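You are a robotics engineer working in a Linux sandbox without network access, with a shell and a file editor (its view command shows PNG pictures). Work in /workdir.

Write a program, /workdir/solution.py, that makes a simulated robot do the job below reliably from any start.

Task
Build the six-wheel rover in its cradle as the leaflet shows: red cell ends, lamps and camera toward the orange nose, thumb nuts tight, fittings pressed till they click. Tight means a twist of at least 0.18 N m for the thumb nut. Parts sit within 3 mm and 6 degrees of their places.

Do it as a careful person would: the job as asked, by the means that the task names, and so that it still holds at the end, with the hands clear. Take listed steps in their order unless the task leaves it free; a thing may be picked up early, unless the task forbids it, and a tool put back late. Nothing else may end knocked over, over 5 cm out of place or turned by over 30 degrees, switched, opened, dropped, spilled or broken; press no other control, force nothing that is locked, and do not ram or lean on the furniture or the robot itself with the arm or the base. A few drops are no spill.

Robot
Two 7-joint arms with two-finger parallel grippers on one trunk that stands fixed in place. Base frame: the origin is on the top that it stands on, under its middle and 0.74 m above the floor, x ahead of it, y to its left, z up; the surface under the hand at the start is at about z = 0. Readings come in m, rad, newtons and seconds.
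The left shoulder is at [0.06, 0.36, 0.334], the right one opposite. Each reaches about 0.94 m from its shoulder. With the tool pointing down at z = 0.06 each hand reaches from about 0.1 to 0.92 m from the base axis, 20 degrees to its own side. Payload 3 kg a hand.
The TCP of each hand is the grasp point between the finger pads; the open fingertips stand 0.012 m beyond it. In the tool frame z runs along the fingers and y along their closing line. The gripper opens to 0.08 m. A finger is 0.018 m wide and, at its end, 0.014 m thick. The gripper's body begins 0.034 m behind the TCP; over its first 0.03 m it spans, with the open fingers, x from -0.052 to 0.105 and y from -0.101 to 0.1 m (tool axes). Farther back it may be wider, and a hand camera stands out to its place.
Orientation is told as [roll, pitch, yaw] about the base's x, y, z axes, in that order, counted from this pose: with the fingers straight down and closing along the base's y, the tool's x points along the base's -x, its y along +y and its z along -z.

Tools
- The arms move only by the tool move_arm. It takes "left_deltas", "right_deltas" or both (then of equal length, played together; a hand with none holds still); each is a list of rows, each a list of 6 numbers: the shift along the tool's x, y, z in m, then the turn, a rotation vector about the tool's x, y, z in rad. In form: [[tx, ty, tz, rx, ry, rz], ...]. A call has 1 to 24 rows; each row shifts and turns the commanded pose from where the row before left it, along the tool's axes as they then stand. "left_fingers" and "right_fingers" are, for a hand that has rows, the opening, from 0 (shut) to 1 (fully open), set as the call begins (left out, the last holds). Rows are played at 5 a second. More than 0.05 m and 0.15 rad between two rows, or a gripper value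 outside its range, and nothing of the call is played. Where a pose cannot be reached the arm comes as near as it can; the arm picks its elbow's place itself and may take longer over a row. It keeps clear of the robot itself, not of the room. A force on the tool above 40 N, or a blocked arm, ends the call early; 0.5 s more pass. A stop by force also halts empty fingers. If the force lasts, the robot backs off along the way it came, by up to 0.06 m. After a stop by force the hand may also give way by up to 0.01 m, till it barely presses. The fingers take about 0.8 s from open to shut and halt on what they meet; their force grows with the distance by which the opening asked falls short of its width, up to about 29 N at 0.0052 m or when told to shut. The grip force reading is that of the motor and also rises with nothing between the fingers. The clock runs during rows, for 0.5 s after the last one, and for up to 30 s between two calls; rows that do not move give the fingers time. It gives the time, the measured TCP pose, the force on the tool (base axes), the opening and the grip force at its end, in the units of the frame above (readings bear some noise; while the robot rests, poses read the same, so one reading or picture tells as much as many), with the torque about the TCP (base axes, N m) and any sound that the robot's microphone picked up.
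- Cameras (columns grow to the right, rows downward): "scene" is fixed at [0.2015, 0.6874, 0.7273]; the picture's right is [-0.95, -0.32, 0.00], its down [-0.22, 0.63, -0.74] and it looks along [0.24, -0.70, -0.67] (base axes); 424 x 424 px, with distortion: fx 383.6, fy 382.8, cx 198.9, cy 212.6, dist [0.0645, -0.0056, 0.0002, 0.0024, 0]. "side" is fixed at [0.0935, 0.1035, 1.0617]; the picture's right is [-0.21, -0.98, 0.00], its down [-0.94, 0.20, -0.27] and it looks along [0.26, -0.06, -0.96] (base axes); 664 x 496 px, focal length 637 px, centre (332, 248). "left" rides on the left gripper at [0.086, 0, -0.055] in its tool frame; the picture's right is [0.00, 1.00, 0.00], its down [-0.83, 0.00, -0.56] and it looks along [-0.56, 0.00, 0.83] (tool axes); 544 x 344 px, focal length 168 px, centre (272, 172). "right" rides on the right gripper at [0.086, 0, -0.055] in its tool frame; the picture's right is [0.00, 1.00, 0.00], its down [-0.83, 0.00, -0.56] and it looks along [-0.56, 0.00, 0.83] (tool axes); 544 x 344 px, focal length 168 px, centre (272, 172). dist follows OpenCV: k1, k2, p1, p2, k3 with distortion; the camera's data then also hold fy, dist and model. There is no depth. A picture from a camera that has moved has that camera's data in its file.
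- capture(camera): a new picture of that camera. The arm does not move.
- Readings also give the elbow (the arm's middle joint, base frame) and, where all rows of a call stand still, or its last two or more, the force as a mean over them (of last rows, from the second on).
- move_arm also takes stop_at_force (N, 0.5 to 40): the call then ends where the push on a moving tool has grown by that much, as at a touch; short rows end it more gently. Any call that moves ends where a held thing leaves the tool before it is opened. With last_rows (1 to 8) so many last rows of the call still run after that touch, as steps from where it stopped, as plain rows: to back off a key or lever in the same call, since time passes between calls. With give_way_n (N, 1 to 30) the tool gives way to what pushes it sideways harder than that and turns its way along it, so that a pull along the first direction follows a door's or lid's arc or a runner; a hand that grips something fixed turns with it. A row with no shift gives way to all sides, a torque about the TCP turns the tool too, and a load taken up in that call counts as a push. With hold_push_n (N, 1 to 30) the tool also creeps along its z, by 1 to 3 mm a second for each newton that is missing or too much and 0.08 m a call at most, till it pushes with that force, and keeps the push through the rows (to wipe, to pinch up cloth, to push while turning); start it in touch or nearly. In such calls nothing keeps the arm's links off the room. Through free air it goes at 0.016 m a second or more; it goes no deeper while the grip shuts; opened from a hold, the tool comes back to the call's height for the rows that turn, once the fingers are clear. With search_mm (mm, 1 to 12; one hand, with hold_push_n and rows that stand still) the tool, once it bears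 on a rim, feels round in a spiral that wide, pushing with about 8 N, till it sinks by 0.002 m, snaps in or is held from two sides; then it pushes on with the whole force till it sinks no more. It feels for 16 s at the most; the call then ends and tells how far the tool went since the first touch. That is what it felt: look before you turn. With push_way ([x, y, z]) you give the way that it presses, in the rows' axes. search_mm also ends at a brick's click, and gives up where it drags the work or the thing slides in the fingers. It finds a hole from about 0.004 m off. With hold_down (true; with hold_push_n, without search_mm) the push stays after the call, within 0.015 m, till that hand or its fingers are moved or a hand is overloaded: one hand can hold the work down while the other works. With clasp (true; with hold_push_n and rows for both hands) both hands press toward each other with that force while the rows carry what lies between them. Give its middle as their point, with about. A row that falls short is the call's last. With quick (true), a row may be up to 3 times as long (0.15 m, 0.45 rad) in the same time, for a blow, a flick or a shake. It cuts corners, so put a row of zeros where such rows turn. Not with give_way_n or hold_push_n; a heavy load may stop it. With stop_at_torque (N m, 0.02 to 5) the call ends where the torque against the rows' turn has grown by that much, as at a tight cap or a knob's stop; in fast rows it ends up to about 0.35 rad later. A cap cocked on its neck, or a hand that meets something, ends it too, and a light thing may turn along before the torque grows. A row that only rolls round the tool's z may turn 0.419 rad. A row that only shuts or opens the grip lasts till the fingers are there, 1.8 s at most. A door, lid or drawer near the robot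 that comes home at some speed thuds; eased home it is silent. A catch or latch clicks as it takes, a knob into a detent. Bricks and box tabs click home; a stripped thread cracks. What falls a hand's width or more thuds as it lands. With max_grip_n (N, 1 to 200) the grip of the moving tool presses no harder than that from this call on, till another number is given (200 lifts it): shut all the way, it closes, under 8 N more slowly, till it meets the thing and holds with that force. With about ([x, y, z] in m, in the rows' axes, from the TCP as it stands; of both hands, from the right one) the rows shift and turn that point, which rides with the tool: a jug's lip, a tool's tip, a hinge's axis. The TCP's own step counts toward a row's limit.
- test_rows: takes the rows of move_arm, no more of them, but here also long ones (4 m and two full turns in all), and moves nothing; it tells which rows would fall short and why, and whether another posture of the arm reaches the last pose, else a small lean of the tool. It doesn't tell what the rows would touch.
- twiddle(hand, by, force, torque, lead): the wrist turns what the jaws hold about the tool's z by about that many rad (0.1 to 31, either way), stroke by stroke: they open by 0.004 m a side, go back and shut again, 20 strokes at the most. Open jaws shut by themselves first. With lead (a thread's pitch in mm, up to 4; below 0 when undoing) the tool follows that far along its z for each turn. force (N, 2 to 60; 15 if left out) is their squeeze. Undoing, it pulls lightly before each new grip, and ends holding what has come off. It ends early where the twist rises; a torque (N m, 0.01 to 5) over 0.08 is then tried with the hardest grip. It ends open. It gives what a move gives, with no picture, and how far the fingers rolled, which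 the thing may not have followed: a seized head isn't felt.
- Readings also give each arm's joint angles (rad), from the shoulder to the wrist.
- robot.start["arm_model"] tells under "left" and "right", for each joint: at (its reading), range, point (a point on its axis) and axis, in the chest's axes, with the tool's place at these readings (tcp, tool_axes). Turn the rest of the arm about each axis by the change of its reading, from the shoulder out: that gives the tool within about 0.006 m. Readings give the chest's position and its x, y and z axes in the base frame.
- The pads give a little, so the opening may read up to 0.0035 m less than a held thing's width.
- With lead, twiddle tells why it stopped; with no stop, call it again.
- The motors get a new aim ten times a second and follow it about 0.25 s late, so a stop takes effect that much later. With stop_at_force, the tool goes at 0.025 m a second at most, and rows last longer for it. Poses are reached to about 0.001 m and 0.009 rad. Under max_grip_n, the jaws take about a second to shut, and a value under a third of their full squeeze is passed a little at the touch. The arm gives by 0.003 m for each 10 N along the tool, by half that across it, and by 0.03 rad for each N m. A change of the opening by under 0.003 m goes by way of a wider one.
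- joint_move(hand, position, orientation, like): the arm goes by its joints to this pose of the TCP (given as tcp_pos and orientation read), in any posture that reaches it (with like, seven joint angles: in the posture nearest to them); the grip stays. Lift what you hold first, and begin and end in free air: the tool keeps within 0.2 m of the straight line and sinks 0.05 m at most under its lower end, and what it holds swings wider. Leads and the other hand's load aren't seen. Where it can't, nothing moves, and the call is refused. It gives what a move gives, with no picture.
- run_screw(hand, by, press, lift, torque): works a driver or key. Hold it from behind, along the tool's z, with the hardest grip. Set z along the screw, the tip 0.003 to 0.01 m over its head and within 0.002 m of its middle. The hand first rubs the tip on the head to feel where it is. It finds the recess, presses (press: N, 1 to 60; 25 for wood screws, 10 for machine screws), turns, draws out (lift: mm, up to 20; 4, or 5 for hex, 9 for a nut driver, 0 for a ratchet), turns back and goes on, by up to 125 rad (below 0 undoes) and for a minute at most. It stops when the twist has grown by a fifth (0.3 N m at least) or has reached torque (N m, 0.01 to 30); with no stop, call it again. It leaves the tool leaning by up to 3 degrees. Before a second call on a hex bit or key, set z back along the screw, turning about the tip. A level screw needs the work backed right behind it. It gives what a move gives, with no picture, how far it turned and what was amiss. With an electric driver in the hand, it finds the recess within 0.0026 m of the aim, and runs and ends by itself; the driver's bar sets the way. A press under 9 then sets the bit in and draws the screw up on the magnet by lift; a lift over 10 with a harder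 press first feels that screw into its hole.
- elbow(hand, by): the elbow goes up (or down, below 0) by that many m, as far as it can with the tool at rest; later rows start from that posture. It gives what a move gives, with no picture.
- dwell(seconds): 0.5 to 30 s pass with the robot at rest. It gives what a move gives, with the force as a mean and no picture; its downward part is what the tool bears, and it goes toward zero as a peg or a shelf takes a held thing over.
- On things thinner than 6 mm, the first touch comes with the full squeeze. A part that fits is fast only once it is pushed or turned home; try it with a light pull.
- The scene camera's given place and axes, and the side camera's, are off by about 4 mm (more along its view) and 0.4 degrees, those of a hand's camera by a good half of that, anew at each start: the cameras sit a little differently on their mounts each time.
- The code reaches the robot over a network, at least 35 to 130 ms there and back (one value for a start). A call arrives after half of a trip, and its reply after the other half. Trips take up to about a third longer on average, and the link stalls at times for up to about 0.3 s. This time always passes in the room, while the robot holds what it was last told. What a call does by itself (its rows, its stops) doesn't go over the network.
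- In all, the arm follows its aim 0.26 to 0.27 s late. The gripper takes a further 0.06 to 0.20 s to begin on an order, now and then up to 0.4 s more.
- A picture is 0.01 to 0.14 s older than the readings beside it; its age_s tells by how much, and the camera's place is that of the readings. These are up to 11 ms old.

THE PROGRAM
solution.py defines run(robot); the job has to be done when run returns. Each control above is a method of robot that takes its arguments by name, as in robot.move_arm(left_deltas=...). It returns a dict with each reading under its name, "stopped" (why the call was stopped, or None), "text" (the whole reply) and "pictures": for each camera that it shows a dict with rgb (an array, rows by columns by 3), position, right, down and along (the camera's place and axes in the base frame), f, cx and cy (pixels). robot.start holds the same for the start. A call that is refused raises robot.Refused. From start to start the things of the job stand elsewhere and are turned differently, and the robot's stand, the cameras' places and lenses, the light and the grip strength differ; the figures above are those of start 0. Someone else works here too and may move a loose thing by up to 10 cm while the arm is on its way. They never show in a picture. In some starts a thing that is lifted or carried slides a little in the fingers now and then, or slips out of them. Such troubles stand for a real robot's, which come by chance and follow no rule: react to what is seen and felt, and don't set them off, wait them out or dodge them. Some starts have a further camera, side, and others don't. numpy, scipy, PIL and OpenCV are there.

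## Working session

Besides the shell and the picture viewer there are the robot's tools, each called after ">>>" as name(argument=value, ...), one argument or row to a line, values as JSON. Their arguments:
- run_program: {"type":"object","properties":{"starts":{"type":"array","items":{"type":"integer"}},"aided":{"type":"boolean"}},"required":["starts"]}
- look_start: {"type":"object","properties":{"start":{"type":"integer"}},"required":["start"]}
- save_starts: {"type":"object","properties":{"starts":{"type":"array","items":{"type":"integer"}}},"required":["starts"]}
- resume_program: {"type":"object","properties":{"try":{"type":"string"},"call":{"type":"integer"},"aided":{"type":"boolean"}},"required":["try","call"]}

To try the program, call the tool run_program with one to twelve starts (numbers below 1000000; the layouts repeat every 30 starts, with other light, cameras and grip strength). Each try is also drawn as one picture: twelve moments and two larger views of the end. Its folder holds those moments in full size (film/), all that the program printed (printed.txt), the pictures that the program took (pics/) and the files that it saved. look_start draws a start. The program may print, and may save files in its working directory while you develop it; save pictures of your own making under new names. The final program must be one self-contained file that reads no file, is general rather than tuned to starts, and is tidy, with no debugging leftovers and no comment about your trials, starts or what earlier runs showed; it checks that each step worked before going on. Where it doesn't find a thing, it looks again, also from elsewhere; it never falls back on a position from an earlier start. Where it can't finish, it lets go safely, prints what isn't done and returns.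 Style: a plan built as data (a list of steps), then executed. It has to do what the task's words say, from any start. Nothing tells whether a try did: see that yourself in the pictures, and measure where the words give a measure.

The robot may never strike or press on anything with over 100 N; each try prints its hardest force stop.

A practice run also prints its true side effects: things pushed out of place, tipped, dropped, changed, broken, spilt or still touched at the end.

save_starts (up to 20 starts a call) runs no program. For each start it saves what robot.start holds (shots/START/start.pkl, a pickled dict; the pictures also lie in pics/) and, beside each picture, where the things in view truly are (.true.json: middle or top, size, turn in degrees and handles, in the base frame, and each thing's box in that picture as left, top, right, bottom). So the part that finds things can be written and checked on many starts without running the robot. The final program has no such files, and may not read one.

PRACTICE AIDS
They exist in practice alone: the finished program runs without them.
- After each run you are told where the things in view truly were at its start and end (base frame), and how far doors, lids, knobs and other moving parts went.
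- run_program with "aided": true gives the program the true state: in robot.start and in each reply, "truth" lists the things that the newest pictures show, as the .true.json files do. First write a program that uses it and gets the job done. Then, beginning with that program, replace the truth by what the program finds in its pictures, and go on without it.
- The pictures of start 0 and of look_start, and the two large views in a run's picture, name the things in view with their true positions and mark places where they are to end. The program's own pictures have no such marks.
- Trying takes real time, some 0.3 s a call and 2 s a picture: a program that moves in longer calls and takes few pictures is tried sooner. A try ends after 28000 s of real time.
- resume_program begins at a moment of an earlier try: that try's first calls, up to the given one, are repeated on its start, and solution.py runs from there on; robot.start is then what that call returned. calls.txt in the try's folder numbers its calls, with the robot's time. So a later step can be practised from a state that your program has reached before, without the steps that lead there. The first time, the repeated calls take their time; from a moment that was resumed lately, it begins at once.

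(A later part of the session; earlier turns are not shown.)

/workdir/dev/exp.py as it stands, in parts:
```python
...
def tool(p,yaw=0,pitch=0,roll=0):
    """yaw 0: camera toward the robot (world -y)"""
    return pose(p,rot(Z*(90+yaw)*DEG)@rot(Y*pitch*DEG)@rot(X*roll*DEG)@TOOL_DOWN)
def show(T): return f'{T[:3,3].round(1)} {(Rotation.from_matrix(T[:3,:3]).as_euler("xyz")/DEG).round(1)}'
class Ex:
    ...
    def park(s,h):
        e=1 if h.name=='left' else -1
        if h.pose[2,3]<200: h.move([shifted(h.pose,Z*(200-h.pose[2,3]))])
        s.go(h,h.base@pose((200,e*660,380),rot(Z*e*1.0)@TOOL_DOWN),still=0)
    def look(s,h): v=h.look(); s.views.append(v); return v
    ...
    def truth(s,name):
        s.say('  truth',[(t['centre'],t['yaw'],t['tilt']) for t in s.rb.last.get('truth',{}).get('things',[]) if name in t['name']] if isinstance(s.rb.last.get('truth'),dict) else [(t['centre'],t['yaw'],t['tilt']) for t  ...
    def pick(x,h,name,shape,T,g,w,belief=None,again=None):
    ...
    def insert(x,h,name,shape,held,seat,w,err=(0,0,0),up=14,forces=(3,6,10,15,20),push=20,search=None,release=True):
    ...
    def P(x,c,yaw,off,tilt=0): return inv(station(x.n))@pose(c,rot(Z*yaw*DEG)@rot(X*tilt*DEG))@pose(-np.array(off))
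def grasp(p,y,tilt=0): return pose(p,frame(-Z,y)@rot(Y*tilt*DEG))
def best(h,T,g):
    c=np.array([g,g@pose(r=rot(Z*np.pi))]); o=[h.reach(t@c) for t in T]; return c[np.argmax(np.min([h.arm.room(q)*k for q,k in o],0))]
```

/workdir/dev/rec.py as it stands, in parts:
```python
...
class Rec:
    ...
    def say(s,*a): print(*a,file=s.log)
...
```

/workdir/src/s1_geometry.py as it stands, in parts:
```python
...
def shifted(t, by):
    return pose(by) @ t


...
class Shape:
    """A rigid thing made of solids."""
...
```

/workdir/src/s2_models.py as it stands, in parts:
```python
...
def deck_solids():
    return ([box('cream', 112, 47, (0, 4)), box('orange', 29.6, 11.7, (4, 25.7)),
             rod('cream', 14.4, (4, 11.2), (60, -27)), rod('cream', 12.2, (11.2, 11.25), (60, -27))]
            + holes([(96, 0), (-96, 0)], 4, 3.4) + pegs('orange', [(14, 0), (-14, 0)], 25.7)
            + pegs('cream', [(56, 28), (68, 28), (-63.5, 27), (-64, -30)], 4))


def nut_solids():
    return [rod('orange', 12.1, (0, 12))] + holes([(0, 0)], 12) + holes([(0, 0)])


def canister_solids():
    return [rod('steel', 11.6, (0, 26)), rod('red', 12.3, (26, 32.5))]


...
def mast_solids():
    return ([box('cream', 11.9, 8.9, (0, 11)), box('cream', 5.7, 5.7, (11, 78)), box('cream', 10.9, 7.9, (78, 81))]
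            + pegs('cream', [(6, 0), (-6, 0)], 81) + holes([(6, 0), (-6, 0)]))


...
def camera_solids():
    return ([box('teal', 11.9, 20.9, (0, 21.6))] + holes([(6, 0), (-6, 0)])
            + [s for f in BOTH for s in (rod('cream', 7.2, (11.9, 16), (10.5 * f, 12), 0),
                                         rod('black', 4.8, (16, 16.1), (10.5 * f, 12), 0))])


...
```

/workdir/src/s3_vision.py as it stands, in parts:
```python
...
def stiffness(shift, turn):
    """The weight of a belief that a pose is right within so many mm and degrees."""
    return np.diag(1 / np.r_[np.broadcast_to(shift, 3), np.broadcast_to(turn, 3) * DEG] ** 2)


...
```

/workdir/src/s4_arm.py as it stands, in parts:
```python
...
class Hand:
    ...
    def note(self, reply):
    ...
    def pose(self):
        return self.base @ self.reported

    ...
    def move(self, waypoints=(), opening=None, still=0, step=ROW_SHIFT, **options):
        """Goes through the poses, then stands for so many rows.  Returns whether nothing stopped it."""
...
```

```bash
cd /workdir; cat runs/015*/log.txt | grep -v " pic \|go err" | cut -c1-200
```

```text
#1 t=160.7 move_arm left=7 f=1.0 -> [417.0, 214.1, 146.2] F [-0.4, 0.7, -0.2] op 79.7 
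#3 t=162.2 move_arm left=4 -> [419.3, 212.9, 76.9] F [0.2, 0.3, -0.4] op 79.7 
  fit bumper [-164.1   67.9    9.7] [ 1.4  0.6 87.4] sup 0.22 moved [-0.12  0.13 -0.31  1.44  0.6   0.42]
#5 t=163.3 move_arm left=2 -> [419.3, 213.6, 136.0] F [0.1, -0.3, -1.0] op 79.7 
#6 t=166.5 move_arm left=13 f=1.0 -> [419.6, 212.6, 130.2] F [0.5, 0.0, -0.5] op 79.7 
  where bumper [-141.  143.   10.] [  0.   0. 105.] 78.6
#8 t=169.8 move_arm left=13 f=1.0 -> [493.2, 190.9, 146.4] F [0.4, -0.2, 0.1] op 79.7 
#10 t=171.3 move_arm left=4 -> [493.2, 190.6, 76.0] F [-0.3, 0.6, -0.1] op 79.7 
  fit bumper [-141.6  142.6   11.9] [  0.   -0.2 104.5] sup 0.97 moved [-0.2   0.71  1.9   0.02 -0.2  -0.47]
#12 t=172.9 move_arm left=2 f=0.35 -> [493.5, 191.7, 52.8] F [0.1, 0.1, -0.1] op 27.4 
#13 t=174.5 move_arm left=1 stop_at_force=8 -> [492.5, 191.0, 27.5] F [-1.4, 0.8, 2.7] op 27.4 
  at grasp [-0.01 -0.52  0.39 -0.01 -0.   -0.  ]
#14 t=175.5 move_arm left=1 f=0.0 -> [492.7, 191.3, 28.0] F [-1.8, 0.5, 4.6] op 17.6 
#16 t=177.2 move_arm left=5 -> [492.2, 190.2, 137.6] F [0.4, -0.1, 0.6] op 17.6 
  fit held [-140.8  141.8  120.8] [  0.4  -0.1 104.5] sup 0.99 moved [-0.42  0.22 -0.85  0.48  0.08 -0.02]
#18 t=181.1 move_arm left=16 -> [350.8, 178.0, 145.7] F [-0.2, 0.1, -0.4] op 17.6 
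#19 t=182.5 move_arm left=4 -> [350.7, 178.1, 93.3] F [1.1, -0.1, 0.0] op 17.6 
#21 t=183.6 move_arm left=2 -> [350.3, 177.5, 78.9] F [-0.7, 0.0, 0.2] op 17.6 
  hover [-127.8   -0.3   61.9] [-0.  -0.1 -0.2]
#23 t=185.3 move_arm left=6 stop_at_force=3 -> [351.1, 178.0, 66.6] F [0.6, 0.8, -2.0] op 17.6 heard: snap | stopped in row 5 (left hand): force
  part [-0.3  0.6  1.6] [ 0.2  0.1 -0.1]
#24 t=186.9 move_arm left=5 hold_push_n=20 push_way=[0.009, -0.002, 1.0] -> [351.2, 177.9, 66.3] F [-6.7, 3.3, 19.7] op 17.6 
  part [-0.3  0.7  1.3] [ 0.3  0.3 -0.2] tq [ 0.07  0.   -0.06]
#26 t=189.0 move_arm left=3 f=0.325 -> [351.1, 179.4, 66.2] F [-1.4, 6.6, 5.0] op 25.2 
#27 t=190.4 move_arm left=4 -> [351.6, 176.9, 111.4] F [-0.1, -1.1, 0.5] op 26.3 
  truth [([0.351, 0.177, 0.056], -90.0, 0)]
  fit seated [-127.    -0.    48.7] [ 0.2  0.5 -0.2] sup 0.88 moved [ 0.95 -0.02  0.7   0.17  0.46 -0.16]
#29 t=191.5 move_arm left=2 -> [351.4, 177.7, 171.2] F [0.4, -0.4, -1.2] op 26.3 
#30 t=196.9 move_arm left=24 f=1.0 -> [253.2, -131.7, 131.6] F [0.0, 0.1, -0.5] op 79.9 
#31 t=197.7 move_arm left=1 f=1.0 -> [252.8, -132.3, 131.4] F [1.0, 0.1, 0.1] op 79.9 
  where blue [181.7 -91.8  26. ] [  9.   0. -60.] 5.2
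#33 t=202.8 move_arm left=22 f=1.0 -> [268.2, -148.7, 188.6] F [-0.4, 0.1, -0.2] op 79.9 
#35 t=204.3 move_arm left=4 -> [266.9, -149.9, 118.5] F [0.2, 0.0, -0.7] op 79.9 
  fit wheel [181.2 -94.5  27.9] [ -0.6  -9.3 -60. ] sup 0.88 moved [ 2.11 -1.46  2.08 -9.55 -9.25  0.66]
#37 t=205.7 move_arm left=3 f=0.362 -> [274.1, -150.1, 91.9] F [0.2, -0.4, -0.7] op 28.2 
#38 t=207.3 move_arm left=1 stop_at_force=8 -> [273.5, -151.6, 64.9] F [0.2, 0.1, -0.5] op 28.2 
  at grasp [-0.35  0.42  1.26  0.   -0.   -0.  ]
#39 t=208.3 move_arm left=1 f=0.0 -> [273.6, -151.5, 64.9] F [0.8, 0.1, -0.1] op 19.5 
#41 t=210.0 move_arm left=5 -> [272.5, -151.7, 175.0] F [0.0, -0.5, -0.5] op 19.5 
  fit held [181.4 -95.  138.1] [ -0.5  -8.9 -60.9] sup 0.79 moved [-0.24  0.05  0.24 -0.05  0.36 -0.89]
#43 t=212.7 move_arm left=10 -> [413.3, -19.9, 155.0] F [-0.5, -0.2, -0.6] op 19.5 
#44 t=214.1 move_arm left=4 -> [411.6, -20.6, 101.7] F [0.2, 0.0, -1.0] op 19.5 
#46 t=215.2 move_arm left=2 -> [412.4, -20.5, 87.7] F [0.1, 0.1, -1.0] op 19.5 
  hover [70.4 36.  50.2] [-0.2 -0.1 -0. ]
#48 t=216.5 move_arm left=6 stop_at_force=3 -> [413.5, -19.4, 82.0] F [1.1, -0.5, 0.7] op 19.5 stopped in row 3 (left hand): force
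  part [-0.7  1.   8.6] [-0.3 -0.  -0. ]
#49 t=217.5 move_arm left=5 stop_at_force=6 -> [412.3, -19.5, 82.3] F [0.7, 0.6, 0.0] op 19.5 stopped in row 2 (left hand): force
  part [-0.6 -0.1  8.8] [-0.2 -0.  -0. ]
#50 t=219.1 move_arm left=3 f=0.338 -> [412.4, -19.6, 82.3] F [0.5, -0.2, -0.4] op 27.4 
#51 t=220.5 move_arm left=4 -> [412.6, -19.2, 131.5] F [-0.4, -0.3, 0.0] op 27.4 
  truth [([0.255, -0.294, 0.039], 148.0, 9), ([0.397, -0.021, 0.049], -91.0, 0), ([0.424, -0.297, 0.039], 107.0, 9)]
  fit seated [71.2 35.3 37.8] [-0.6  0.4 -1.3] sup 0.85 moved [ 1.22 -0.7   1.76 -0.64  0.4  -1.26]
#53 t=221.7 move_arm left=2 -> [412.2, -19.1, 191.6] F [-0.6, -0.2, -0.1] op 27.4 
#54 t=227.1 move_arm left=24 f=0.0 -> [385.5, -19.5, 135.6] F [-0.2, 0.8, 0.0] op 0.0 
#55 t=228.1 move_arm left=2 f=0.0 -> [383.6, -20.3, 133.1] F [-0.6, -0.4, -0.2] op 0.0 
#56 t=229.1 move_arm left=2 -> [384.0, -19.7, 87.5] F [1.0, 0.9, 0.2] op 0.0 
#57 t=230.8 move_arm left=6 stop_at_force=3 -> [384.3, -20.5, 73.3] F [-0.3, -0.5, 0.8] op 0.0 heard: snap | stopped in row 6 (left hand): force
  tip [0.25 0.32 1.3 ]
#58 t=231.8 move_arm left=2 -> [384.3, -19.4, 162.6] F [0.5, -0.3, 0.2] op 0.0 
#59 t=232.6 move_arm left=1 -> [383.7, -19.2, 199.4] F [0.3, 0.8, 0.4] op 0.0 
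#60 t=238.0 move_arm left=24 -> [446.5, 460.5, 287.9] F [0.2, 0.1, 0.6] op 0.0 
#61 t=243.4 move_arm left=24 -> [203.2, 658.1, 380.5] F [0.4, -0.9, 0.6] op 0.0 
#62 t=244.2 move_arm left=1 -> [199.6, 658.9, 381.5] F [0.0, 0.6, 0.3] op 0.0 
#63 t=247.6 move_arm right=14 f=1.0 -> [436.1, -296.5, 130.1] F [0.5, 0.5, 0.7] op 80.2 
  where blue [344.2  83.2  26. ] [   9.    0. -163.] 4.1
#65 t=253.2 move_arm right=24 f=1.0 -> [436.2, -293.8, 165.8] F [0.1, 0.1, 0.6] op 80.2 
#66 t=254.2 move_arm right=2 f=1.0 -> [436.2, -293.9, 165.7] F [-0.1, -0.1, 0.7] op 80.2 
#68 t=255.7 move_arm right=4 -> [436.0, -291.9, 95.8] F [-1.1, 0.5, 0.5] op 80.2 
  fit wheel [345.2  84.7  27.8] [   1.     9.  -163.2] sup 0.84 moved [-1.36 -0.88  1.89 -7.99  8.96 -1.  ]
#70 t=257.0 move_arm right=3 f=0.55 -> [434.7, -292.4, 72.9] F [0.6, 0.5, -0.6] op 44.0 
#71 t=258.6 move_arm right=1 stop_at_force=8 -> [433.9, -292.1, 46.6] F [0.4, -0.3, -0.9] op 44.0 
  at grasp [-0.47 -0.12  0.92 -0.01 -0.    0.  ]
#72 t=260.1 move_arm right=1 f=0.0 -> [434.3, -292.4, 46.7] F [-0.8, -0.4, -0.7] op 33.7 
#74 t=261.8 move_arm right=5 -> [434.5, -292.4, 156.4] F [0.5, -0.6, -0.2] op 33.7 
  fit held [345.7  84.5 137.4] [  -0.     9.  -163.8] sup 0.83 moved [-0.29  0.09 -0.16 -0.86 -0.06 -0.46]
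#76 t=267.3 move_arm right=24 -> [391.6, 39.0, 138.4] F [-0.8, -0.6, -1.5] op 33.7 
#77 t=268.3 move_arm right=2 -> [385.5, 49.3, 137.6] F [0.0, -0.3, -0.8] op 33.7 
#78 t=269.7 move_arm right=4 -> [385.7, 49.7, 82.9] F [-0.1, 0.3, 0.2] op 33.7 
#80 t=270.8 move_arm right=2 -> [385.1, 50.4, 70.0] F [-0.1, -0.4, -0.7] op 33.7 
  hover [-0.4 35.4 50.7] [-0.1  0.1 -0.3]
#82 t=272.2 move_arm right=6 stop_at_force=3 -> [385.9, 50.0, 63.7] F [0.5, 0.3, -0.5] op 33.7 stopped in row 3 (right hand): force
  part [0.  0.2 8.4] [-0.1  0.1 -0.3]
#83 t=273.2 move_arm right=5 stop_at_force=6 -> [386.3, 49.9, 63.3] F [0.1, -0.7, -0.5] op 33.7 stopped in row 2 (right hand): force
  part [0.1 0.6 8. ] [-0.1  0.1 -0.3]
#84 t=274.3 move_arm right=5 stop_at_force=10 -> [386.0, 50.0, 62.5] F [1.1, -0.4, -0.8] op 33.7 stopped in row 3 (right hand): force
  part [0.1 0.4 7.2] [ 0.3 -0.3  0.1]
#85 t=275.8 move_arm right=4 stop_at_force=15 -> [385.7, 49.5, 56.2] F [0.3, -0.7, 1.4] op 33.7 heard: snap | stopped in row 4 (right hand): force
  part [ 0.6 -0.   0.9] [-0.1 -0.   0.1]
#86 t=277.4 move_arm right=5 hold_push_n=20 push_way=[0.017, -0.005, 1.0] -> [385.8, 49.6, 56.2] F [-6.7, -7.7, 19.8] op 33.7 
  part [0.5 0.1 0.9] [-0.1 -0.2  0.1] tq [-0.12 -0.1  -0.04]
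#88 t=279.3 move_arm right=3 f=0.525 -> [385.7, 49.5, 56.2] F [0.0, 0.3, 0.2] op 41.6 
#89 t=280.7 move_arm right=4 -> [385.4, 50.5, 98.4] F [0.2, -0.4, -0.8] op 41.6 
  truth [([0.255, -0.294, 0.039], 148.0, 9), ([0.397, -0.021, 0.048], -90.0, 0), ([0.397, 0.05, 0.048], -90.0, 0)]
  fit seated [ 0.4 36.3 37.1] [ 0.8  0.5 -0.2] sup 0.80 moved [ 0.41  0.26  1.05  0.84  0.48 -0.16]
#91 t=281.8 move_arm right=2 -> [386.3, 50.7, 158.6] F [0.1, 0.4, 0.2] op 41.6 
#92 t=284.7 move_arm right=11 f=1.0 -> [251.6, -5.1, 147.1] F [0.7, -1.0, 0.4] op 79.6 
#94 t=286.2 move_arm right=4 -> [251.8, -4.1, 76.7] F [0.1, 0.3, -0.1] op 79.6 
  fit lamp [ 54.2 -97.8  10.2] [  0.2  -0.2 -25.6] sup 0.83 moved [-0.03  0.07  0.2   0.22 -0.16 -0.18]
#96 t=287.3 move_arm right=2 f=0.825 -> [252.0, -4.5, 52.0] F [-0.6, -0.9, 0.3] op 65.6 
#97 t=289.2 move_arm right=1 stop_at_force=8 -> [252.4, -3.9, 29.8] F [0.4, -1.0, 1.0] op 65.6 stopped in row 1 (right hand): force
  at grasp [-0.39 -0.17 -2.6   0.   -0.   -0.  ]
#98 t=290.7 move_arm right=1 f=0.0 -> [252.4, -4.0, 30.0] F [-0.2, -0.7, -0.3] op 55.7 
#100 t=292.4 move_arm right=5 -> [252.5, -3.3, 140.4] F [-0.2, -0.5, -0.3] op 55.7 
  fit held [ 53.2 -97.5 121.4] [  0.6   1.5 -25.9] sup 0.76 moved [-0.39  0.13  0.53  0.32  1.72 -0.3 ]
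#102 t=294.1 move_arm right=5 -> [352.2, -80.2, 147.2] F [0.0, 0.4, 0.2] op 55.7 
#103 t=295.5 move_arm right=4 -> [351.1, -79.1, 95.9] F [0.3, 0.1, -0.1] op 55.7 
#105 t=296.6 move_arm right=2 -> [352.8, -79.5, 81.6] F [-0.1, 0.6, -0.2] op 55.7 
  hover [130.    2.5  62.3] [-0.3  0.2  0.1]
#107 t=297.9 move_arm right=6 stop_at_force=4 -> [353.2, -79.9, 75.9] F [0.5, -0.6, 0.4] op 55.7 stopped in row 3 (right hand): force
  part [2.4 2.9 8.6] [-0.3  0.2  0.1]
#108 t=303.1 move_arm right=5 hold_push_n=20 push_way=[-0.026, -0.009, 1.0] search_mm=5 -> [350.2, -77.4, 67.6] F [-0.8, -1.0, 1.7] op 55.7 the right tool went since the first touch: [-0.003, 0.002, -
  part [-0.3  0.1  0.3] [0.5 0.6 0.2] tq [-0.   -0.01 -0.  ]
#110 t=304.8 move_arm right=3 f=0.8 -> [350.2, -77.4, 67.6] F [-0.2, 0.5, 0.3] op 63.5 
#111 t=306.2 move_arm right=4 -> [350.2, -77.2, 117.0] F [-0.3, -0.6, -1.0] op 63.5 
  truth [([0.35, -0.079, 0.057], -89.0, 0)]
  fit seated [128.2  -0.   48.5] [-0.  -0.1  0.7] sup 0.89 moved [ 0.23 -0.01  0.54 -0.04 -0.14  0.67]
#113 t=307.3 move_arm right=2 -> [350.6, -77.3, 178.2] F [1.0, 0.6, 0.0] op 63.5 
#114 t=309.1 move_arm right=6 f=1.0 -> [482.4, 13.3, 157.2] F [0.2, -1.1, -1.1] op 79.3 
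#116 t=310.6 move_arm right=4 -> [482.9, 15.9, 88.7] F [0.4, -0.4, 0.2] op 79.3 
  fit deck [ 36.9 131.9  19.4] [-0.1 -0.1  4.8] sup 0.93 moved [ 0.9  -0.14  1.44 -0.09 -0.08 -0.17]
#118 t=312.3 move_arm right=2 f=0.425 -> [481.0, 12.9, 65.6] F [-0.4, -0.3, -0.4] op 33.7 
#119 t=313.9 move_arm right=1 stop_at_force=8 -> [481.7, 13.1, 40.4] F [-0.1, -0.3, -0.7] op 33.7 
  at grasp [ 0.18  0.22  0.04 -0.    0.    0.  ]
#120 t=314.9 move_arm right=1 f=0.0 -> [481.8, 13.1, 40.5] F [0.8, 0.1, 1.8] op 23.8 
#122 t=316.8 move_arm right=5 -> [481.7, 12.4, 150.7] F [-0.5, 0.6, 0.1] op 0.0 stopped in row 5 (right hand): the held thing left the tool; the commanded pose is now the measured one
  fit held [ 37.4 131.2 129.3] [-1.3 -0.2  5.5] sup 0.27 moved [-0.44 -0.33 -0.19 -1.19  0.01  0.61]
#124 t=318.3 move_arm right=4 -> [349.6, 49.0, 163.3] F [0.2, -0.1, -0.4] op 0.0 
#125 t=319.5 move_arm right=3 -> [350.2, 49.4, 121.2] F [0.2, -0.7, -0.5] op 0.0 
#127 t=320.6 move_arm right=2 -> [349.2, 49.8, 106.0] F [-0.3, 0.5, 0.4] op 0.0 
  hover [-0.4 -0.4 84.8] [0.1 0.1 0.2]
#129 t=322.9 move_arm right=8 stop_at_force=3 -> [349.5, 49.3, 76.5] F [-0.1, 0.1, 0.2] op 0.0 
  part [ 0.1 -0.1 -7.7] [0.1 0.1 0.3]
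#130 t=323.7 move_arm right=1 stop_at_force=6 -> [349.5, 49.3, 76.5] F [-0.1, 0.3, -0.3] op 0.0 
  part [ 0.2 -0.2 -7.8] [-0.2 -0.4 -0.3]
#131 t=325.3 move_arm right=5 hold_push_n=10 push_way=[-0.007, 0.015, 1.0] -> [349.9, 49.8, 70.0] F [0.2, -0.3, 5.8] op 0.0 
  part [ -0.3   0.2 -14.3] [-0.1 -0.2 -0.2] tq [-0.01 -0.01  0.01]
#133 t=327.4 move_arm right=3 f=0.4 -> [345.4, 50.1, 70.6] F [-11.8, -2.1, 5.1] op 30.5 
#134 t=328.8 move_arm right=4 -> [350.0, 48.5, 116.3] F [0.6, 0.3, -0.2] op 32.3 
  truth [([0.481, 0.014, 0.036], -85.0, 0)]
  fit seated [ 0.9  1.1 63.5] [-5.5  1.5  0.3] sup 0.36 moved [ 0.89  1.13  0.46 -5.48  1.5   0.37]
#136 t=329.9 move_arm right=2 -> [348.6, 47.8, 176.3] F [0.5, -0.1, 0.1] op 32.3 
#137 t=330.8 move_arm right=1 -> [348.0, 48.8, 199.6] F [0.8, 1.0, 0.1] op 32.3 
#138 t=336.6 move_arm right=22 -> [199.6, -661.3, 377.8] F [-0.7, 0.2, 0.4] op 32.3 
#139 t=341.0 move_arm left=19 f=1.0 -> [464.5, 372.2, 143.6] F [-0.1, 0.7, 0.7] op 80.1 
#141 t=342.5 move_arm left=4 -> [465.4, 371.6, 74.6] F [-0.5, 0.0, 0.9] op 80.1 
  fit nut [-321.7  113.5   12.6] [-0.2 -0.9 90. ] sup 0.88 moved [-0.47 -0.32  2.6  -0.23 -0.9   0.  ]
#143 t=343.6 move_arm left=2 f=0.438 -> [464.2, 371.3, 55.9] F [0.1, 0.0, 0.4] op 52.7 stopped in row 2 (left hand): the force on the tool passed its limit at 40 N (the readings are from after the sto
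#144 t=344.6 move_arm left=1 stop_at_force=8 -> [464.3, 371.2, 55.4] F [0.0, -0.4, 0.3] op 58.6 stopped in row 1 (left hand): force
  at grasp [ -0.62  -0.23 -28.8   -0.01   0.    -0.01]
#145 t=346.1 move_arm left=1 f=0.0 -> [464.3, 371.0, 55.4] F [1.0, -0.2, 0.5] op 0.0 
```

```bash
cd /workdir; sed -n '100,106p;214,218p' runs/015*/calls.txt | cut -c1-150; grep "#108" runs/015*/log.txt; cat > solution.py <<'E'
import sys; sys.path.insert(0,'/workdir/dev')
from exp import *
def run(robot):
    x=Ex(robot,'/workdir/runs/010_start11'); L,R=x.H['left'],x.H['right']; P=x.P
    deck=Shape(deck_solids()); T=P((482,14,18),-85,(0,0,0)); seat=pose((0,0,DECK_FOOT)); g=best(R,[T,seat],grasp((0,0,20),Y))
    for k in range(3):
        held=x.pick(R,'deck',deck,T,g,24)
        if R.opening>10: break
    x.insert(R,'deck',deck,held,seat,24,up=22,forces=(3,6),push=10)
    x.park(R); print('calls',x.rb.n)
    nut=Shape(nut_solids()); T=P((464,372,17),-13,(0,0,7)); seat=pose((-96,0,DECK_TOP))
    T=pose(T[:3,3]); g=best(L,[T,seat],grasp((0,0,14),X))
    held=x.pick(L,'nut',nut,T,g,25,stiffness((5,5,0.5),(3,3,0.01))); x.insert(L,'nut',nut,held,seat,25,up=18,forces=(3,),push=5,release=False)
    print('calls',x.rb.n)
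    for k in range(3):
        L.note(x.rb.twiddle(hand='left',by=15,torque=0.25,lead=1.5,force=15)); x.say(x.rb.last['text']); x.look(L); x.truth('nut')
E
```

```text
100 156.2 s move_arm
101 157.6 s move_arm
102 157.6 s capture
103 158.7 s move_arm
104 160.7 s move_arm
105 160.8 s capture
106 162.2 s move_arm
214 306.2 s move_arm
215 306.2 s capture
216 307.3 s move_arm
217 309.1 s move_arm
218 309.2 s capture
#108 t=303.1 move_arm right=5 hold_push_n=20 push_way=[-0.026, -0.009, 1.0] search_mm=5 -> [350.2, -77.4, 67.6] F [-0.8, -1.0, 1.7] op 55.7 the right tool went since the first touch: [-0.003, 0.002, -0.0082] | heard: snap | stopped in row 5 (right hand): it sank and bears again, or is held from two sides; the commanded pose is now the measured one
```

>>> resume_program(
  try="015_start11",
  call=216,
  aided=true,
)

```text
start 11: the program crashed; ended at 347 s after 32 calls; force stops 1, the hardest at 40 N; side effects: shirt tub is still touched; picture: runs/016_start11/film.png
truly, at the start (base frame, m): rover deck middle [0.482, 0.014, 0.036], turned -85.0 degrees; sample canister middle [0.364, -0.159, 0.027], turned -131.0 degrees; green cell middle [0.509, 0.178, 0.019], turned 23.0 degrees; green cell middle [0.588, 0.371, 0.009], turned 144.0 degrees; yellow wheel unit middle [0.313, 0.253, 0.039], turned -90.0 degrees; yellow wheel unit middle [0.258, 0.376, 0.039], turned -103.0 degrees; yellow wheel unit middle [0.233, 0.276, 0.039], turned 49.0 degrees; blue wheel unit middle [0.259, -0.296, 0.039], turned 148.0 degrees; blue wheel unit middle [0.259, -0.142, 0.039], turned -150.0 degrees; blue wheel unit middle [0.425, -0.3, 0.039], turned 107.0 degrees; headlamp bar middle [0.252, -0.004, 0.019], turned -115.0 degrees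; rear bumper middle [0.418, 0.214, 0.018], turned -3.0 degrees; thumb nut middle [0.464, 0.372, 0.017], turned -13.0 degrees; thumb nut middle [0.351, 0.399, 0.017], turned -7.0 degrees; camera mast middle [0.5, -0.13, 0.055], turned -90.0 degrees; rover camera middle [0.445, -0.204, 0.021], turned -157.0 degrees
truly, at the end (base frame, m): rover deck middle [0.349, 0.05, 0.08], turned -90.0 degrees; sample canister middle [0.364, -0.16, 0.027], turned -131.0 degrees; green cell middle [0.35, 0.009, 0.049], turned -90.0 degrees; yellow wheel unit middle [0.314, 0.253, 0.039], turned -90.0 degrees; yellow wheel unit middle [0.259, 0.379, 0.039], turned -103.0 degrees; yellow wheel unit middle [0.236, 0.278, 0.039], turned 49.0 degrees; blue wheel unit middle [0.255, -0.294, 0.039], turned 148.0 degrees; blue wheel unit middle [0.398, -0.02, 0.048], turned -90.0 degrees; blue wheel unit middle [0.397, 0.05, 0.048], turned -90.0 degrees; headlamp bar middle [0.35, -0.079, 0.057], turned -89.0 degrees; rear bumper middle [0.35, 0.177, 0.056], turned -90.0 degrees; thumb nut middle [0.464, 0.372, 0.017], turned -13.0 degrees; thumb nut middle [0.351, 0.398, 0.017], turned -7.0 degrees; camera mast middle [0.5, -0.131, 0.055], turned -89.0 degrees; rover camera middle [0.445, -0.205, 0.021], turned -157.0 degrees; radio dish middle [0.553, -0.347, 0.023], turned 90.0 degrees
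calls 25
Traceback (most recent call last):
  File "solution.py", line 13, in run
    held=x.pick(L,'nut',nut,T,g,25,stiffness((5,5,0.5),(3,3,0.01))); x.insert(L,'nut',nut,held,seat,25,up=18,forces=(3,),push=5,release=False)
  File "/workdir/dev/exp.py", line 58, in pick
    h.move(opening=0,still=1); assert h.opening>3; held=inv(h.pose)@T; x.look(h)
                                      ^^^^^^^^^^^
AssertionError
```

```bash
cd /workdir; cat runs/016*/log.txt | grep -v " pic \|go err\|^left_\|^right_\|^chest" | cut -c1-330
```

```text
#1 t=309.1 move_arm right=6 f=1.0 -> [482.4, 13.4, 155.8] F [1.1, 0.2, 0.3] op 79.6 
#3 t=310.6 move_arm right=4 -> [482.8, 15.9, 88.1] F [-0.5, -0.1, 0.3] op 79.6 
  fit deck [ 37.  132.1  19.6] [-0.1 -0.   4.8] sup 0.90 moved [ 1.    0.01  1.56 -0.08 -0.05 -0.18]
#5 t=312.3 move_arm right=2 f=0.425 -> [481.3, 12.6, 65.8] F [-0.1, 0.0, -0.5] op 33.7 
#6 t=313.9 move_arm right=1 stop_at_force=8 -> [482.0, 13.7, 39.0] F [-0.2, 0.1, 0.6] op 33.7 
  at grasp [-0.5   0.02  0.56  0.   -0.    0.  ]
#7 t=314.9 move_arm right=1 f=0.0 -> [481.9, 13.6, 39.0] F [0.5, 0.0, 0.4] op 23.8 
#9 t=316.6 move_arm right=5 -> [481.6, 12.6, 149.0] F [-1.1, 0.2, -1.6] op 23.8 
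  fit held [ 37.1 131.5 129.3] [-0.  -0.   4.8] sup 0.72 moved [-0.63 -0.04 -0.37 -0.02  0.04 -0.05]
#11 t=318.1 move_arm right=4 -> [349.4, 49.0, 162.3] F [-0.4, 0.2, -2.1] op 23.8 
#12 t=319.3 move_arm right=3 -> [350.2, 50.2, 120.0] F [0.1, -0.4, -2.3] op 23.8 
#14 t=320.4 move_arm right=2 -> [350.3, 49.5, 104.9] F [0.9, -0.4, -2.0] op 23.8 
  hover [ 0.4  0.5 85.1] [ 0.  -0.1  0.2]
#16 t=322.6 move_arm right=8 stop_at_force=3 -> [349.0, 50.6, 83.1] F [-0.6, -0.2, 0.1] op 23.8 stopped in row 8 (right hand): force
  part [-0.7 -0.8  0.3] [ 0.  -0.1  0.1]
#17 t=323.7 move_arm right=3 stop_at_force=6 -> [349.2, 50.5, 83.1] F [-0.3, 0.8, 2.3] op 23.8 stopped in row 3 (right hand): force
  part [-0.7 -0.6  0.3] [ 0.  -0.   0.1]
#18 t=325.3 move_arm right=5 hold_push_n=10 push_way=[0.0, 0.0, 1.0] -> [349.3, 50.6, 83.1] F [-0.7, -1.0, 10.2] op 23.8 
  part [-0.8 -0.5  0.3] [0.  0.1 0.1] tq [-0.05 -0.05 -0.03]
#20 t=328.3 move_arm right=3 f=0.4 -> [349.2, 50.6, 83.0] F [0.3, 0.5, 0.7] op 32.1 
#21 t=329.7 move_arm right=4 -> [349.1, 49.6, 129.2] F [0.5, 0.3, 0.0] op 32.1 
  truth [([0.349, 0.05, 0.08], -90.0, 0)]
  fit seated [-0.3 -0.5 63.3] [-0.1 -0.2  0. ] sup 0.89 moved [-0.3  -0.47  0.29 -0.09 -0.19  0.02]
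#23 t=330.8 move_arm right=2 -> [347.4, 48.8, 187.9] F [0.0, -0.1, 0.9] op 32.1 
#24 t=331.6 move_arm right=1 -> [347.9, 49.4, 200.0] F [0.0, 0.3, 0.5] op 32.1 
#25 t=337.4 move_arm right=22 -> [198.4, -659.6, 381.0] F [-0.1, -0.2, 0.8] op 32.1 
#26 t=341.8 move_arm left=19 f=1.0 -> [465.0, 371.7, 143.5] F [-0.5, -0.4, 0.0] op 79.8 
#28 t=343.3 move_arm left=4 -> [464.7, 371.7, 73.7] F [0.6, 0.2, -0.5] op 79.8 
  fit nut [-321.8  115.2   10.3] [1.7 0.6 0. ] sup 0.86 moved [0.21 1.21 0.26 1.73 0.6  0.  ]
#30 t=344.4 move_arm left=2 f=0.438 -> [465.9, 371.3, 54.4] F [0.2, -0.1, 0.2] op 54.7 stopped in row 2 (left hand): the force on the tool passed its limit at 40 N (the readings are from after the stop); the commanded pose is now the measured one
#31 t=345.4 move_arm left=1 stop_at_force=8 -> [466.0, 371.2, 54.2] F [0.5, -1.0, 1.2] op 55.2 stopped in row 1 (left hand): force
  at grasp [ -1.29   0.29 -29.92  -0.01   0.01  -0.  ]
#32 t=346.9 move_arm left=1 f=0.0 -> [466.0, 371.3, 54.3] F [-0.9, -0.2, 0.6] op 0.2 
```

```bash
cd /workdir; cat > solution.py <<'E'
import sys; sys.path.insert(0,'/workdir/dev')
from exp import *
def run(robot):
    x=Ex(robot,'/workdir/runs/010_start11'); L,R=x.H['left'],x.H['right']; P=x.P
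    nut=Shape(nut_solids()); T=pose((-322,114,10),rot(Z*60*DEG)); seat=pose((-96,0,DECK_TOP),rot(Z*90*DEG)); g=inv(T)@tool((-322,114,24),60)
    held=x.pick(L,'nut',nut,T,g,25,stiffness((5,5,0.3),(1,1,0.01))); x.insert(L,'nut',nut,held,seat,25,up=18,forces=(3,),push=5,release=False)
    print('calls',x.rb.n)
    for k in range(3):
        L.note(x.rb.twiddle(hand='left',by=15,torque=0.25,lead=1.5,force=15)); x.say(show(L.pose),L.torque); x.look(L); x.truth('nut')
    L.move([shifted(L.pose,Z*100)]); x.park(L); print('calls',x.rb.n)
    can=Shape(canister_solids()); T=pose((210,14,10)); seat=pose((60,-27,DECK_TOP),rot(-90*DEG*Z)); g=inv(T)@tool((210,14,39),90); 
    held=x.pick(R,'can',can,T,g,25,stiffness((5,5,0.3),(1,1,0.01))); x.insert(R,'canister',can,held,seat,25,up=14)
    print('calls',x.rb.n)
    mast=Shape(mast_solids()); T=pose((181,150,10)); seat=pose((62,28,DECK_TOP)); g=inv(T)@tool((181,150,10+72),90)
    held=x.pick(R,'mast',mast,T,g,18,stiffness((5,5,0.3),(1,1,3))); x.insert(R,'mast',mast,held,seat,18,up=14)
    print('calls',x.rb.n)
    cam=Shape(camera_solids()); T=P((445,-205,21),-157,(0,0,11)); seat=pose((62,28,DECK_TOP+81)); g=best(R,[T,seat],grasp((0,0,19),Y))
    held=x.pick(R,'cam',cam,T,g,42,stiffness((5,5,0.3),(1,1,3))); x.insert(R,'rover camera',cam,held,seat,42,up=14)
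    print('calls',x.rb.n)
E
grep -c . runs/016*/calls.txt
```

```text
248
```

>>> resume_program(
  try="016_start11",
  call=241,
  aided=true,
)

```text
start 11: the program ran to its end; ended at 544 s after 99 calls; force stops 0; side effects: none; picture: runs/017_start11/film.png
truly, at the start (base frame, m): rover deck middle [0.482, 0.014, 0.036], turned -85.0 degrees; sample canister middle [0.364, -0.159, 0.027], turned -131.0 degrees; green cell middle [0.509, 0.178, 0.019], turned 23.0 degrees; green cell middle [0.588, 0.371, 0.009], turned 144.0 degrees; yellow wheel unit middle [0.313, 0.253, 0.039], turned -90.0 degrees; yellow wheel unit middle [0.258, 0.376, 0.039], turned -103.0 degrees; yellow wheel unit middle [0.233, 0.276, 0.039], turned 49.0 degrees; blue wheel unit middle [0.259, -0.296, 0.039], turned 148.0 degrees; blue wheel unit middle [0.259, -0.142, 0.039], turned -150.0 degrees; blue wheel unit middle [0.425, -0.3, 0.039], turned 107.0 degrees; headlamp bar middle [0.252, -0.004, 0.019], turned -115.0 degrees; rear bumper middle [0.418, 0.214, 0.018], turned -3.0 degrees; thumb nut middle [0.464, 0.372, 0.017], turned -13.0 degrees; thumb nut middle [0.351, 0.399, 0.017], turned -7.0 degrees; camera mast middle [0.5, -0.13, 0.055], turned -90.0 degrees; rover camera middle [0.445, -0.204, 0.021], turned -157.0 degrees
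truly, at the end (base frame, m): rover deck middle [0.351, 0.05, 0.08], turned -90.0 degrees; sample canister middle [0.323, -0.009, 0.084], turned 139.0 degrees; green cell middle [0.351, 0.09, 0.049], turned -90.0 degrees; green cell middle [0.351, 0.01, 0.049], turned -90.0 degrees; yellow wheel unit middle [0.314, 0.253, 0.039], turned -90.0 degrees; yellow wheel unit middle [0.259, 0.38, 0.039], turned -103.0 degrees; yellow wheel unit middle [0.236, 0.279, 0.039], turned 49.0 degrees; blue wheel unit middle [0.255, -0.294, 0.039], turned 148.0 degrees; blue wheel unit middle [0.398, -0.02, 0.048], turned -90.0 degrees; blue wheel unit middle [0.398, 0.05, 0.048], turned -90.0 degrees; headlamp bar middle [0.35, -0.078, 0.057], turned -89.0 degrees; rear bumper middle [0.351, 0.178, 0.056], turned -90.0 degrees; thumb nut middle [0.358, 0.185, 0.071], turned -49.0 degrees; thumb nut middle [0.351, 0.399, 0.017], turned -7.0 degrees; camera mast middle [0.379, -0.012, 0.112], turned -91.0 degrees; rover camera middle [0.379, -0.012, 0.16], turned -90.0 degrees
calls 18
calls 28
calls 55
calls 77
calls 99
```

```bash
cd /workdir; cat runs/017*/log.txt | grep -v " pic \|go err\|^left_\|^right_\|^chest" | cut -c1-420
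```

```text
#1 t=342.0 move_arm left=20 f=1.0 -> [464.6, 370.8, 143.6] F [0.7, -0.2, 0.0] op 79.9 
#3 t=343.5 move_arm left=4 -> [465.0, 372.5, 74.2] F [0.3, -0.4, 0.2] op 79.9 
  fit nut [-323.2  114.2   10.1] [ 0.2  0.  60. ] sup 0.90 moved [-0.46  1.11  0.1   0.24  0.05  0.  ]
#5 t=345.1 move_arm left=2 f=0.438 -> [464.8, 372.3, 47.9] F [0.4, -0.2, -0.9] op 34.7 
#6 t=346.7 move_arm left=1 stop_at_force=8 -> [464.9, 371.8, 24.8] F [-1.0, -0.4, -1.0] op 34.7 
  at grasp [ 0.81 -0.41 -0.7  -0.    0.    0.  ]
#7 t=347.9 move_arm left=1 f=0.0 -> [465.0, 372.2, 24.8] F [0.0, 0.4, -0.2] op 23.8 
#9 t=349.6 move_arm left=5 -> [463.9, 372.6, 135.4] F [0.5, -0.1, -0.3] op 23.8 
  fit held [-323.9  113.6  121.7] [ 1.  -0.1 60. ] sup 0.55 moved [ 0.07  0.81  1.25  0.85 -0.08 -0.  ]
#11 t=351.9 move_arm left=8 -> [367.0, 193.1, 156.0] F [0.3, -0.4, 0.2] op 23.8 left hand out of reach, approached as far as the arm can: row 5 (row 5: joint 3, 7 at its end (1 is at the shoulder); short by 0.006 m and 0.017 rad)
#12 t=352.7 move_arm left=4 -> [363.2, 178.2, 140.5] F [0.1, -0.7, -0.5] op 23.8 left hand out of reach, approached as far as the arm can: row 1 (row 1: joint 3, 7 at its end (1 is at the shoulder); short by 0.012 m and 0.035 rad)
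#14 t=353.8 move_arm left=3 -> [358.7, 162.6, 117.8] F [0.0, 0.0, -0.1] op 23.8 left hand out of reach, approached as far as the arm can: row 2 (row 2: joint 3, 7 at its end (1 is at the shoulder); short by 0.028 m and 0.07 rad)
  hover [-113.9    7.6  104.4] [ 0.2  2.4 87.4]
#16 t=356.3 move_arm left=13 stop_at_force=3 -> [354.6, 152.8, 93.2] F [-0.8, 0.3, 0.1] op 23.8 stopped in row 9 (left hand): force
  part [ 3.7  8.1 12.8] [ 0.2  1.3 -1. ]
#17 t=357.9 move_arm left=5 hold_push_n=5 push_way=[-0.011, -0.025, 1.0] -> [354.9, 152.7, 93.1] F [-1.6, 1.2, 6.6] op 23.7 
  part [ 4.   8.  12.7] [ 0.2  1.3 -1. ] tq [-0.05 -0.05  0.05]
#19 t=381.7 twiddle by=15 torque=0.25 lead=1.5 force=15 -> [357.6, 150.8, 91.0] F [-0.3, -0.2, 0.6] op 14.2 fingers rolled: 5.411 | strokes: 2 | stopped: the grip shut on nothing
[-101.     7.3   91. ] [-178.9   -0.8 -130.9] [ 0.03 -0.02 -0.01]
  truth [([0.357, 0.151, 0.079], 138.0, 89), ([0.351, 0.398, 0.017], -7.0, 0)]
#21 t=402.4 twiddle by=15 torque=0.25 lead=1.5 force=15 -> [356.0, 142.2, 88.8] F [0.3, 0.4, 0.6] op 5.0 fingers rolled: 2.967 | strokes: 2 | stopped: the grip shut on nothing
[-92.4   5.7  88.8] [-179.2   -1.4 -121.4] [ 0.03  0.01 -0.04]
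  truth [([0.355, 0.181, 0.071], -51.0, 0), ([0.351, 0.399, 0.017], -7.0, 0)]
#23 t=452.2 twiddle by=15 torque=0.25 lead=1.5 force=15 -> [351.4, 146.2, 89.0] F [0.0, 0.6, 0.3] op 12.1 fingers rolled: 14.992 | strokes: 6
[-96.4   1.1  89. ] [-179.5    1.5   98.9] [ 0.   -0.    0.04]
  truth [([0.358, 0.185, 0.071], -49.0, 0), ([0.351, 0.399, 0.017], -7.0, 0)]
#25 t=454.0 move_arm left=3 -> [351.5, 147.5, 188.6] F [-0.2, 0.4, 0.0] op 12.1 
#26 t=454.8 move_arm left=1 -> [351.5, 147.5, 200.0] F [-0.6, -0.3, -1.1] op 12.1 
#27 t=460.2 move_arm left=24 -> [296.8, 586.6, 320.0] F [0.2, 0.0, 0.5] op 12.1 
#28 t=463.2 move_arm left=12 -> [201.2, 658.9, 381.0] F [-0.9, 0.3, 0.4] op 12.1 
#29 t=469.4 move_arm right=24 f=1.0 -> [363.9, -158.2, 159.9] F [0.9, -0.2, -0.4] op 79.3 
#30 t=470.2 move_arm right=1 f=1.0 -> [363.9, -158.2, 159.9] F [0.1, -0.1, 0.6] op 79.3 
#32 t=471.7 move_arm right=4 -> [364.0, -160.3, 88.9] F [0.1, 0.2, -0.9] op 79.3 
  fit can [209.2  13.8  10.1] [ 0.2 -0.1 -0. ] sup 0.70 moved [-0.83 -0.17  0.06  0.22 -0.12  0.  ]
#34 t=472.8 move_arm right=2 f=0.438 -> [364.1, -159.4, 63.5] F [-0.2, 0.3, -0.4] op 35.2 
#35 t=474.8 move_arm right=1 stop_at_force=8 -> [364.1, -159.4, 39.5] F [-0.8, -0.1, 1.6] op 35.7 stopped in row 1 (right hand): force
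  at grasp [ 0.35 -0.27 -0.44  0.    0.   -0.  ]
#36 t=475.9 move_arm right=1 f=0.0 -> [364.2, -159.5, 40.0] F [-0.9, -0.8, 1.3] op 23.4 
#38 t=477.6 move_arm right=5 -> [363.4, -160.4, 149.7] F [0.3, -0.2, 0.2] op 23.4 
  fit held [210.   13.5 120.5] [ 1.   0.5 -0.5] sup 0.75 moved [-0.2   0.63  0.49  0.62  0.55  0.  ]
#40 t=480.9 move_arm right=13 -> [322.5, -10.2, 177.7] F [-0.1, 0.9, 0.2] op 23.4 
#41 t=482.3 move_arm right=4 -> [323.4, -10.9, 123.8] F [0.2, 0.9, -0.3] op 23.4 
#43 t=483.4 move_arm right=2 -> [323.1, -9.9, 110.2] F [-0.1, -0.4, 0.9] op 23.4 
  hover [ 59.8 -26.6  80.7] [ -0.1  -0.1 -89.8]
#45 t=484.9 move_arm right=6 stop_at_force=3 -> [322.9, -9.6, 102.4] F [0.4, -0.1, -0.2] op 23.4 stopped in row 4 (right hand): force
  part [-0.4 -0.4  5.9] [ 0.2  0.1 -0.1]
#46 t=486.2 move_arm right=4 stop_at_force=6 -> [323.0, -9.3, 97.0] F [0.6, 0.9, 1.5] op 23.4 stopped in row 4 (right hand): force
  part [-0.5 -0.7  0.5] [ 0.   0.1 -0.2]
#47 t=487.4 move_arm right=3 stop_at_force=10 -> [322.8, -9.3, 96.9] F [0.3, 0.5, 1.3] op 23.4 stopped in row 3 (right hand): force
  part [-0.3 -0.7  0.4] [ 0.   0.1 -0.2]
#48 t=488.6 move_arm right=3 stop_at_force=15 -> [322.5, -9.7, 96.9] F [2.3, 1.8, 0.2] op 23.4 stopped in row 3 (right hand): force
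  part [ 0.2 -0.5  0.4] [-0.2 -0.1  0.3]
#49 t=490.1 move_arm right=3 stop_at_force=20 -> [322.5, -9.5, 96.8] F [1.1, 0.2, 1.5] op 23.4 stopped in row 3 (right hand): force
  part [ 0.3 -0.4  0.3] [ 0.3 -0.3  0.3]
#50 t=491.6 move_arm right=5 hold_push_n=20 push_way=[-0.017, -0.005, 1.0] -> [322.9, -9.3, 96.1] F [-1.4, -3.0, 19.5] op 23.4 
  part [-0.4 -0.7 -0.4] [0.  0.1 0.2] tq [-0.01 -0.07  0.03]
#52 t=494.0 move_arm right=3 f=0.412 -> [322.9, -9.4, 96.3] F [0.3, 0.4, 0.0] op 32.4 
#53 t=495.4 move_arm right=4 -> [321.4, -9.2, 139.5] F [-0.3, -0.4, 0.1] op 32.4 
  truth [([0.322, -0.009, 0.084], 139.0, 0)]
  fit seated [ 59.8 -27.   66.9] [  0.1   0.6 -90. ] sup 0.72 moved [-0.03 -0.24 -0.1   0.07  0.59 -0.  ]
#55 t=496.4 move_arm right=2 -> [321.9, -9.2, 198.8] F [-0.4, -0.3, 0.5] op 32.4 
#56 t=499.9 move_arm right=14 f=1.0 -> [500.2, -130.6, 202.5] F [0.3, -0.5, -0.3] op 79.5 
#58 t=501.4 move_arm right=4 -> [499.5, -130.9, 131.5] F [0.7, -0.8, 0.2] op 79.5 
  fit mast [180.5 149.6  10.1] [ 0.1 -0.4  1.5] sup 0.88 moved [-0.51 -0.44  0.07  0.09 -0.44  1.45]
#60 t=503.1 move_arm right=2 f=0.35 -> [498.9, -130.8, 106.9] F [0.2, 0.8, 0.3] op 28.1 
#61 t=504.7 move_arm right=1 stop_at_force=8 -> [499.7, -129.9, 82.5] F [0.9, -0.6, -0.3] op 28.1 
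  at grasp [ 0.17 -0.17 -0.43  0.   -0.   -0.  ]
#62 t=505.9 move_arm right=1 f=0.0 -> [500.2, -129.9, 82.6] F [0.1, -0.1, -0.1] op 11.3 
#64 t=507.6 move_arm right=5 -> [500.3, -129.4, 192.3] F [0.0, -0.3, -0.7] op 11.3 
  fit held [180.1 150.7 120.1] [ 0.4 -1.1  2.5] sup 0.87 moved [-0.07  1.06  0.16  0.27 -0.58  1.07]
#66 t=509.3 move_arm right=5 -> [377.6, -12.6, 218.9] F [-0.5, 1.0, -0.2] op 11.3 
#67 t=510.7 move_arm right=4 -> [378.1, -13.2, 168.1] F [1.0, 0.3, 0.1] op 11.3 
#69 t=511.8 move_arm right=2 -> [378.4, -12.9, 153.2] F [0.7, 0.4, -0.1] op 11.3 
  hover [61.9 28.7 80.8] [ 0.2  0.1 -0.3]
#71 t=513.6 move_arm right=6 stop_at_force=3 -> [378.4, -12.1, 139.4] F [0.9, -0.2, 0.6] op 11.3 heard: snap | stopped in row 6 (right hand): force
  part [-0.3 -0.1  0. ] [-0.5 -0.4  0.2]
#72 t=515.2 move_arm right=5 hold_push_n=20 push_way=[0.004, -0.009, 1.0] -> [378.5, -11.6, 139.1] F [-3.4, -2.0, 19.8] op 11.3 
  part [-0.7  0.3 -0.3] [-0.2 -0.4  0.2] tq [ 0.03 -0.2   0.01]
#74 t=517.4 move_arm right=3 f=0.325 -> [378.4, -11.7, 139.1] F [0.8, -0.6, 0.4] op 26.4 
#75 t=518.8 move_arm right=4 -> [377.4, -12.6, 181.9] F [-0.4, -0.1, -0.1] op 26.4 
  truth [([0.378, -0.013, 0.112], -91.0, 0)]
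  fit seated [62.6 28.3 66.8] [-0.1 -0.7 -0.1] sup 0.84 moved [ 0.62  0.28 -0.24 -0.15 -0.71 -0.15]
#77 t=519.8 move_arm right=2 -> [377.5, -12.5, 241.9] F [0.3, 0.3, 0.0] op 26.4 
#78 t=522.7 move_arm right=11 f=1.0 -> [445.9, -205.3, 148.4] F [0.2, -0.3, -0.1] op 79.9 
#80 t=524.2 move_arm right=4 -> [444.6, -205.3, 79.0] F [-0.3, 0.3, 0.3] op 79.9 
  fit cam [254.5  95.1  10.1] [  0.1  -0.3 -67. ] sup 0.87 moved [-0.32 -0.4   0.15  0.13 -0.3   0.01]
#82 t=525.3 move_arm right=2 f=0.65 -> [446.1, -204.5, 53.9] F [0.5, 0.7, 0.3] op 51.7 
#83 t=526.9 move_arm right=1 stop_at_force=8 -> [445.4, -203.9, 29.5] F [0.9, 0.2, -1.2] op 51.7 
  at grasp [-0.18  0.35 -0.35  0.    0.   -0.  ]
#84 t=528.6 move_arm right=1 f=0.0 -> [445.7, -204.3, 29.5] F [0.2, 0.6, -0.7] op 41.4 
#86 t=530.3 move_arm right=5 -> [445.0, -203.2, 139.6] F [-0.4, -1.0, -0.3] op 41.4 
  fit held [253.5  94.6 120.7] [ -0.1  -0.  -66.7] sup 0.82 moved [-0.17  0.05  0.3  -0.25  0.17  0.35]
#88 t=533.2 move_arm right=11 -> [377.3, -12.1, 247.4] F [-0.8, 0.4, -1.0] op 41.4 
#89 t=534.6 move_arm right=4 -> [378.6, -12.0, 195.4] F [-0.1, -0.5, -0.3] op 41.4 
#91 t=535.6 move_arm right=2 -> [377.9, -11.3, 180.4] F [-0.1, 0.4, -0.2] op 41.4 
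  hover [ 61.6  27.9 161.3] [-0.  -0.1 -0. ]
#93 t=537.3 move_arm right=6 stop_at_force=3 -> [378.1, -11.4, 169.0] F [-0.2, -0.6, 1.4] op 41.4 heard: snap | stopped in row 5 (right hand): force
  part [-0.3  0.1  1.9] [-0.  -0.1 -0. ]
#94 t=539.0 move_arm right=5 hold_push_n=20 push_way=[-0.01, 0.002, 1.0] -> [378.5, -10.8, 168.8] F [-2.8, -5.0, 19.8] op 41.4 
  part [-1.   0.5  1.7] [-0.  0. -0.] tq [-0.28 -0.25  0.02]
#96 t=541.4 move_arm right=3 f=0.625 -> [378.4, -10.9, 168.8] F [-0.5, 0.5, 0.6] op 50.2 
#97 t=542.8 move_arm right=4 -> [378.4, -11.2, 211.4] F [-0.7, 0.6, -0.3] op 50.2 
  truth [([0.379, -0.012, 0.16], -90.0, 0)]
  fit seated [ 61.8  28.6 149.2] [-0.1 -1.5 -0.3] sup 0.90 moved [-0.21  0.58  1.19 -0.1  -1.48 -0.25]
#99 t=543.9 move_arm right=2 -> [377.9, -11.0, 270.3] F [-0.4, 0.3, 0.3] op 50.2 
```

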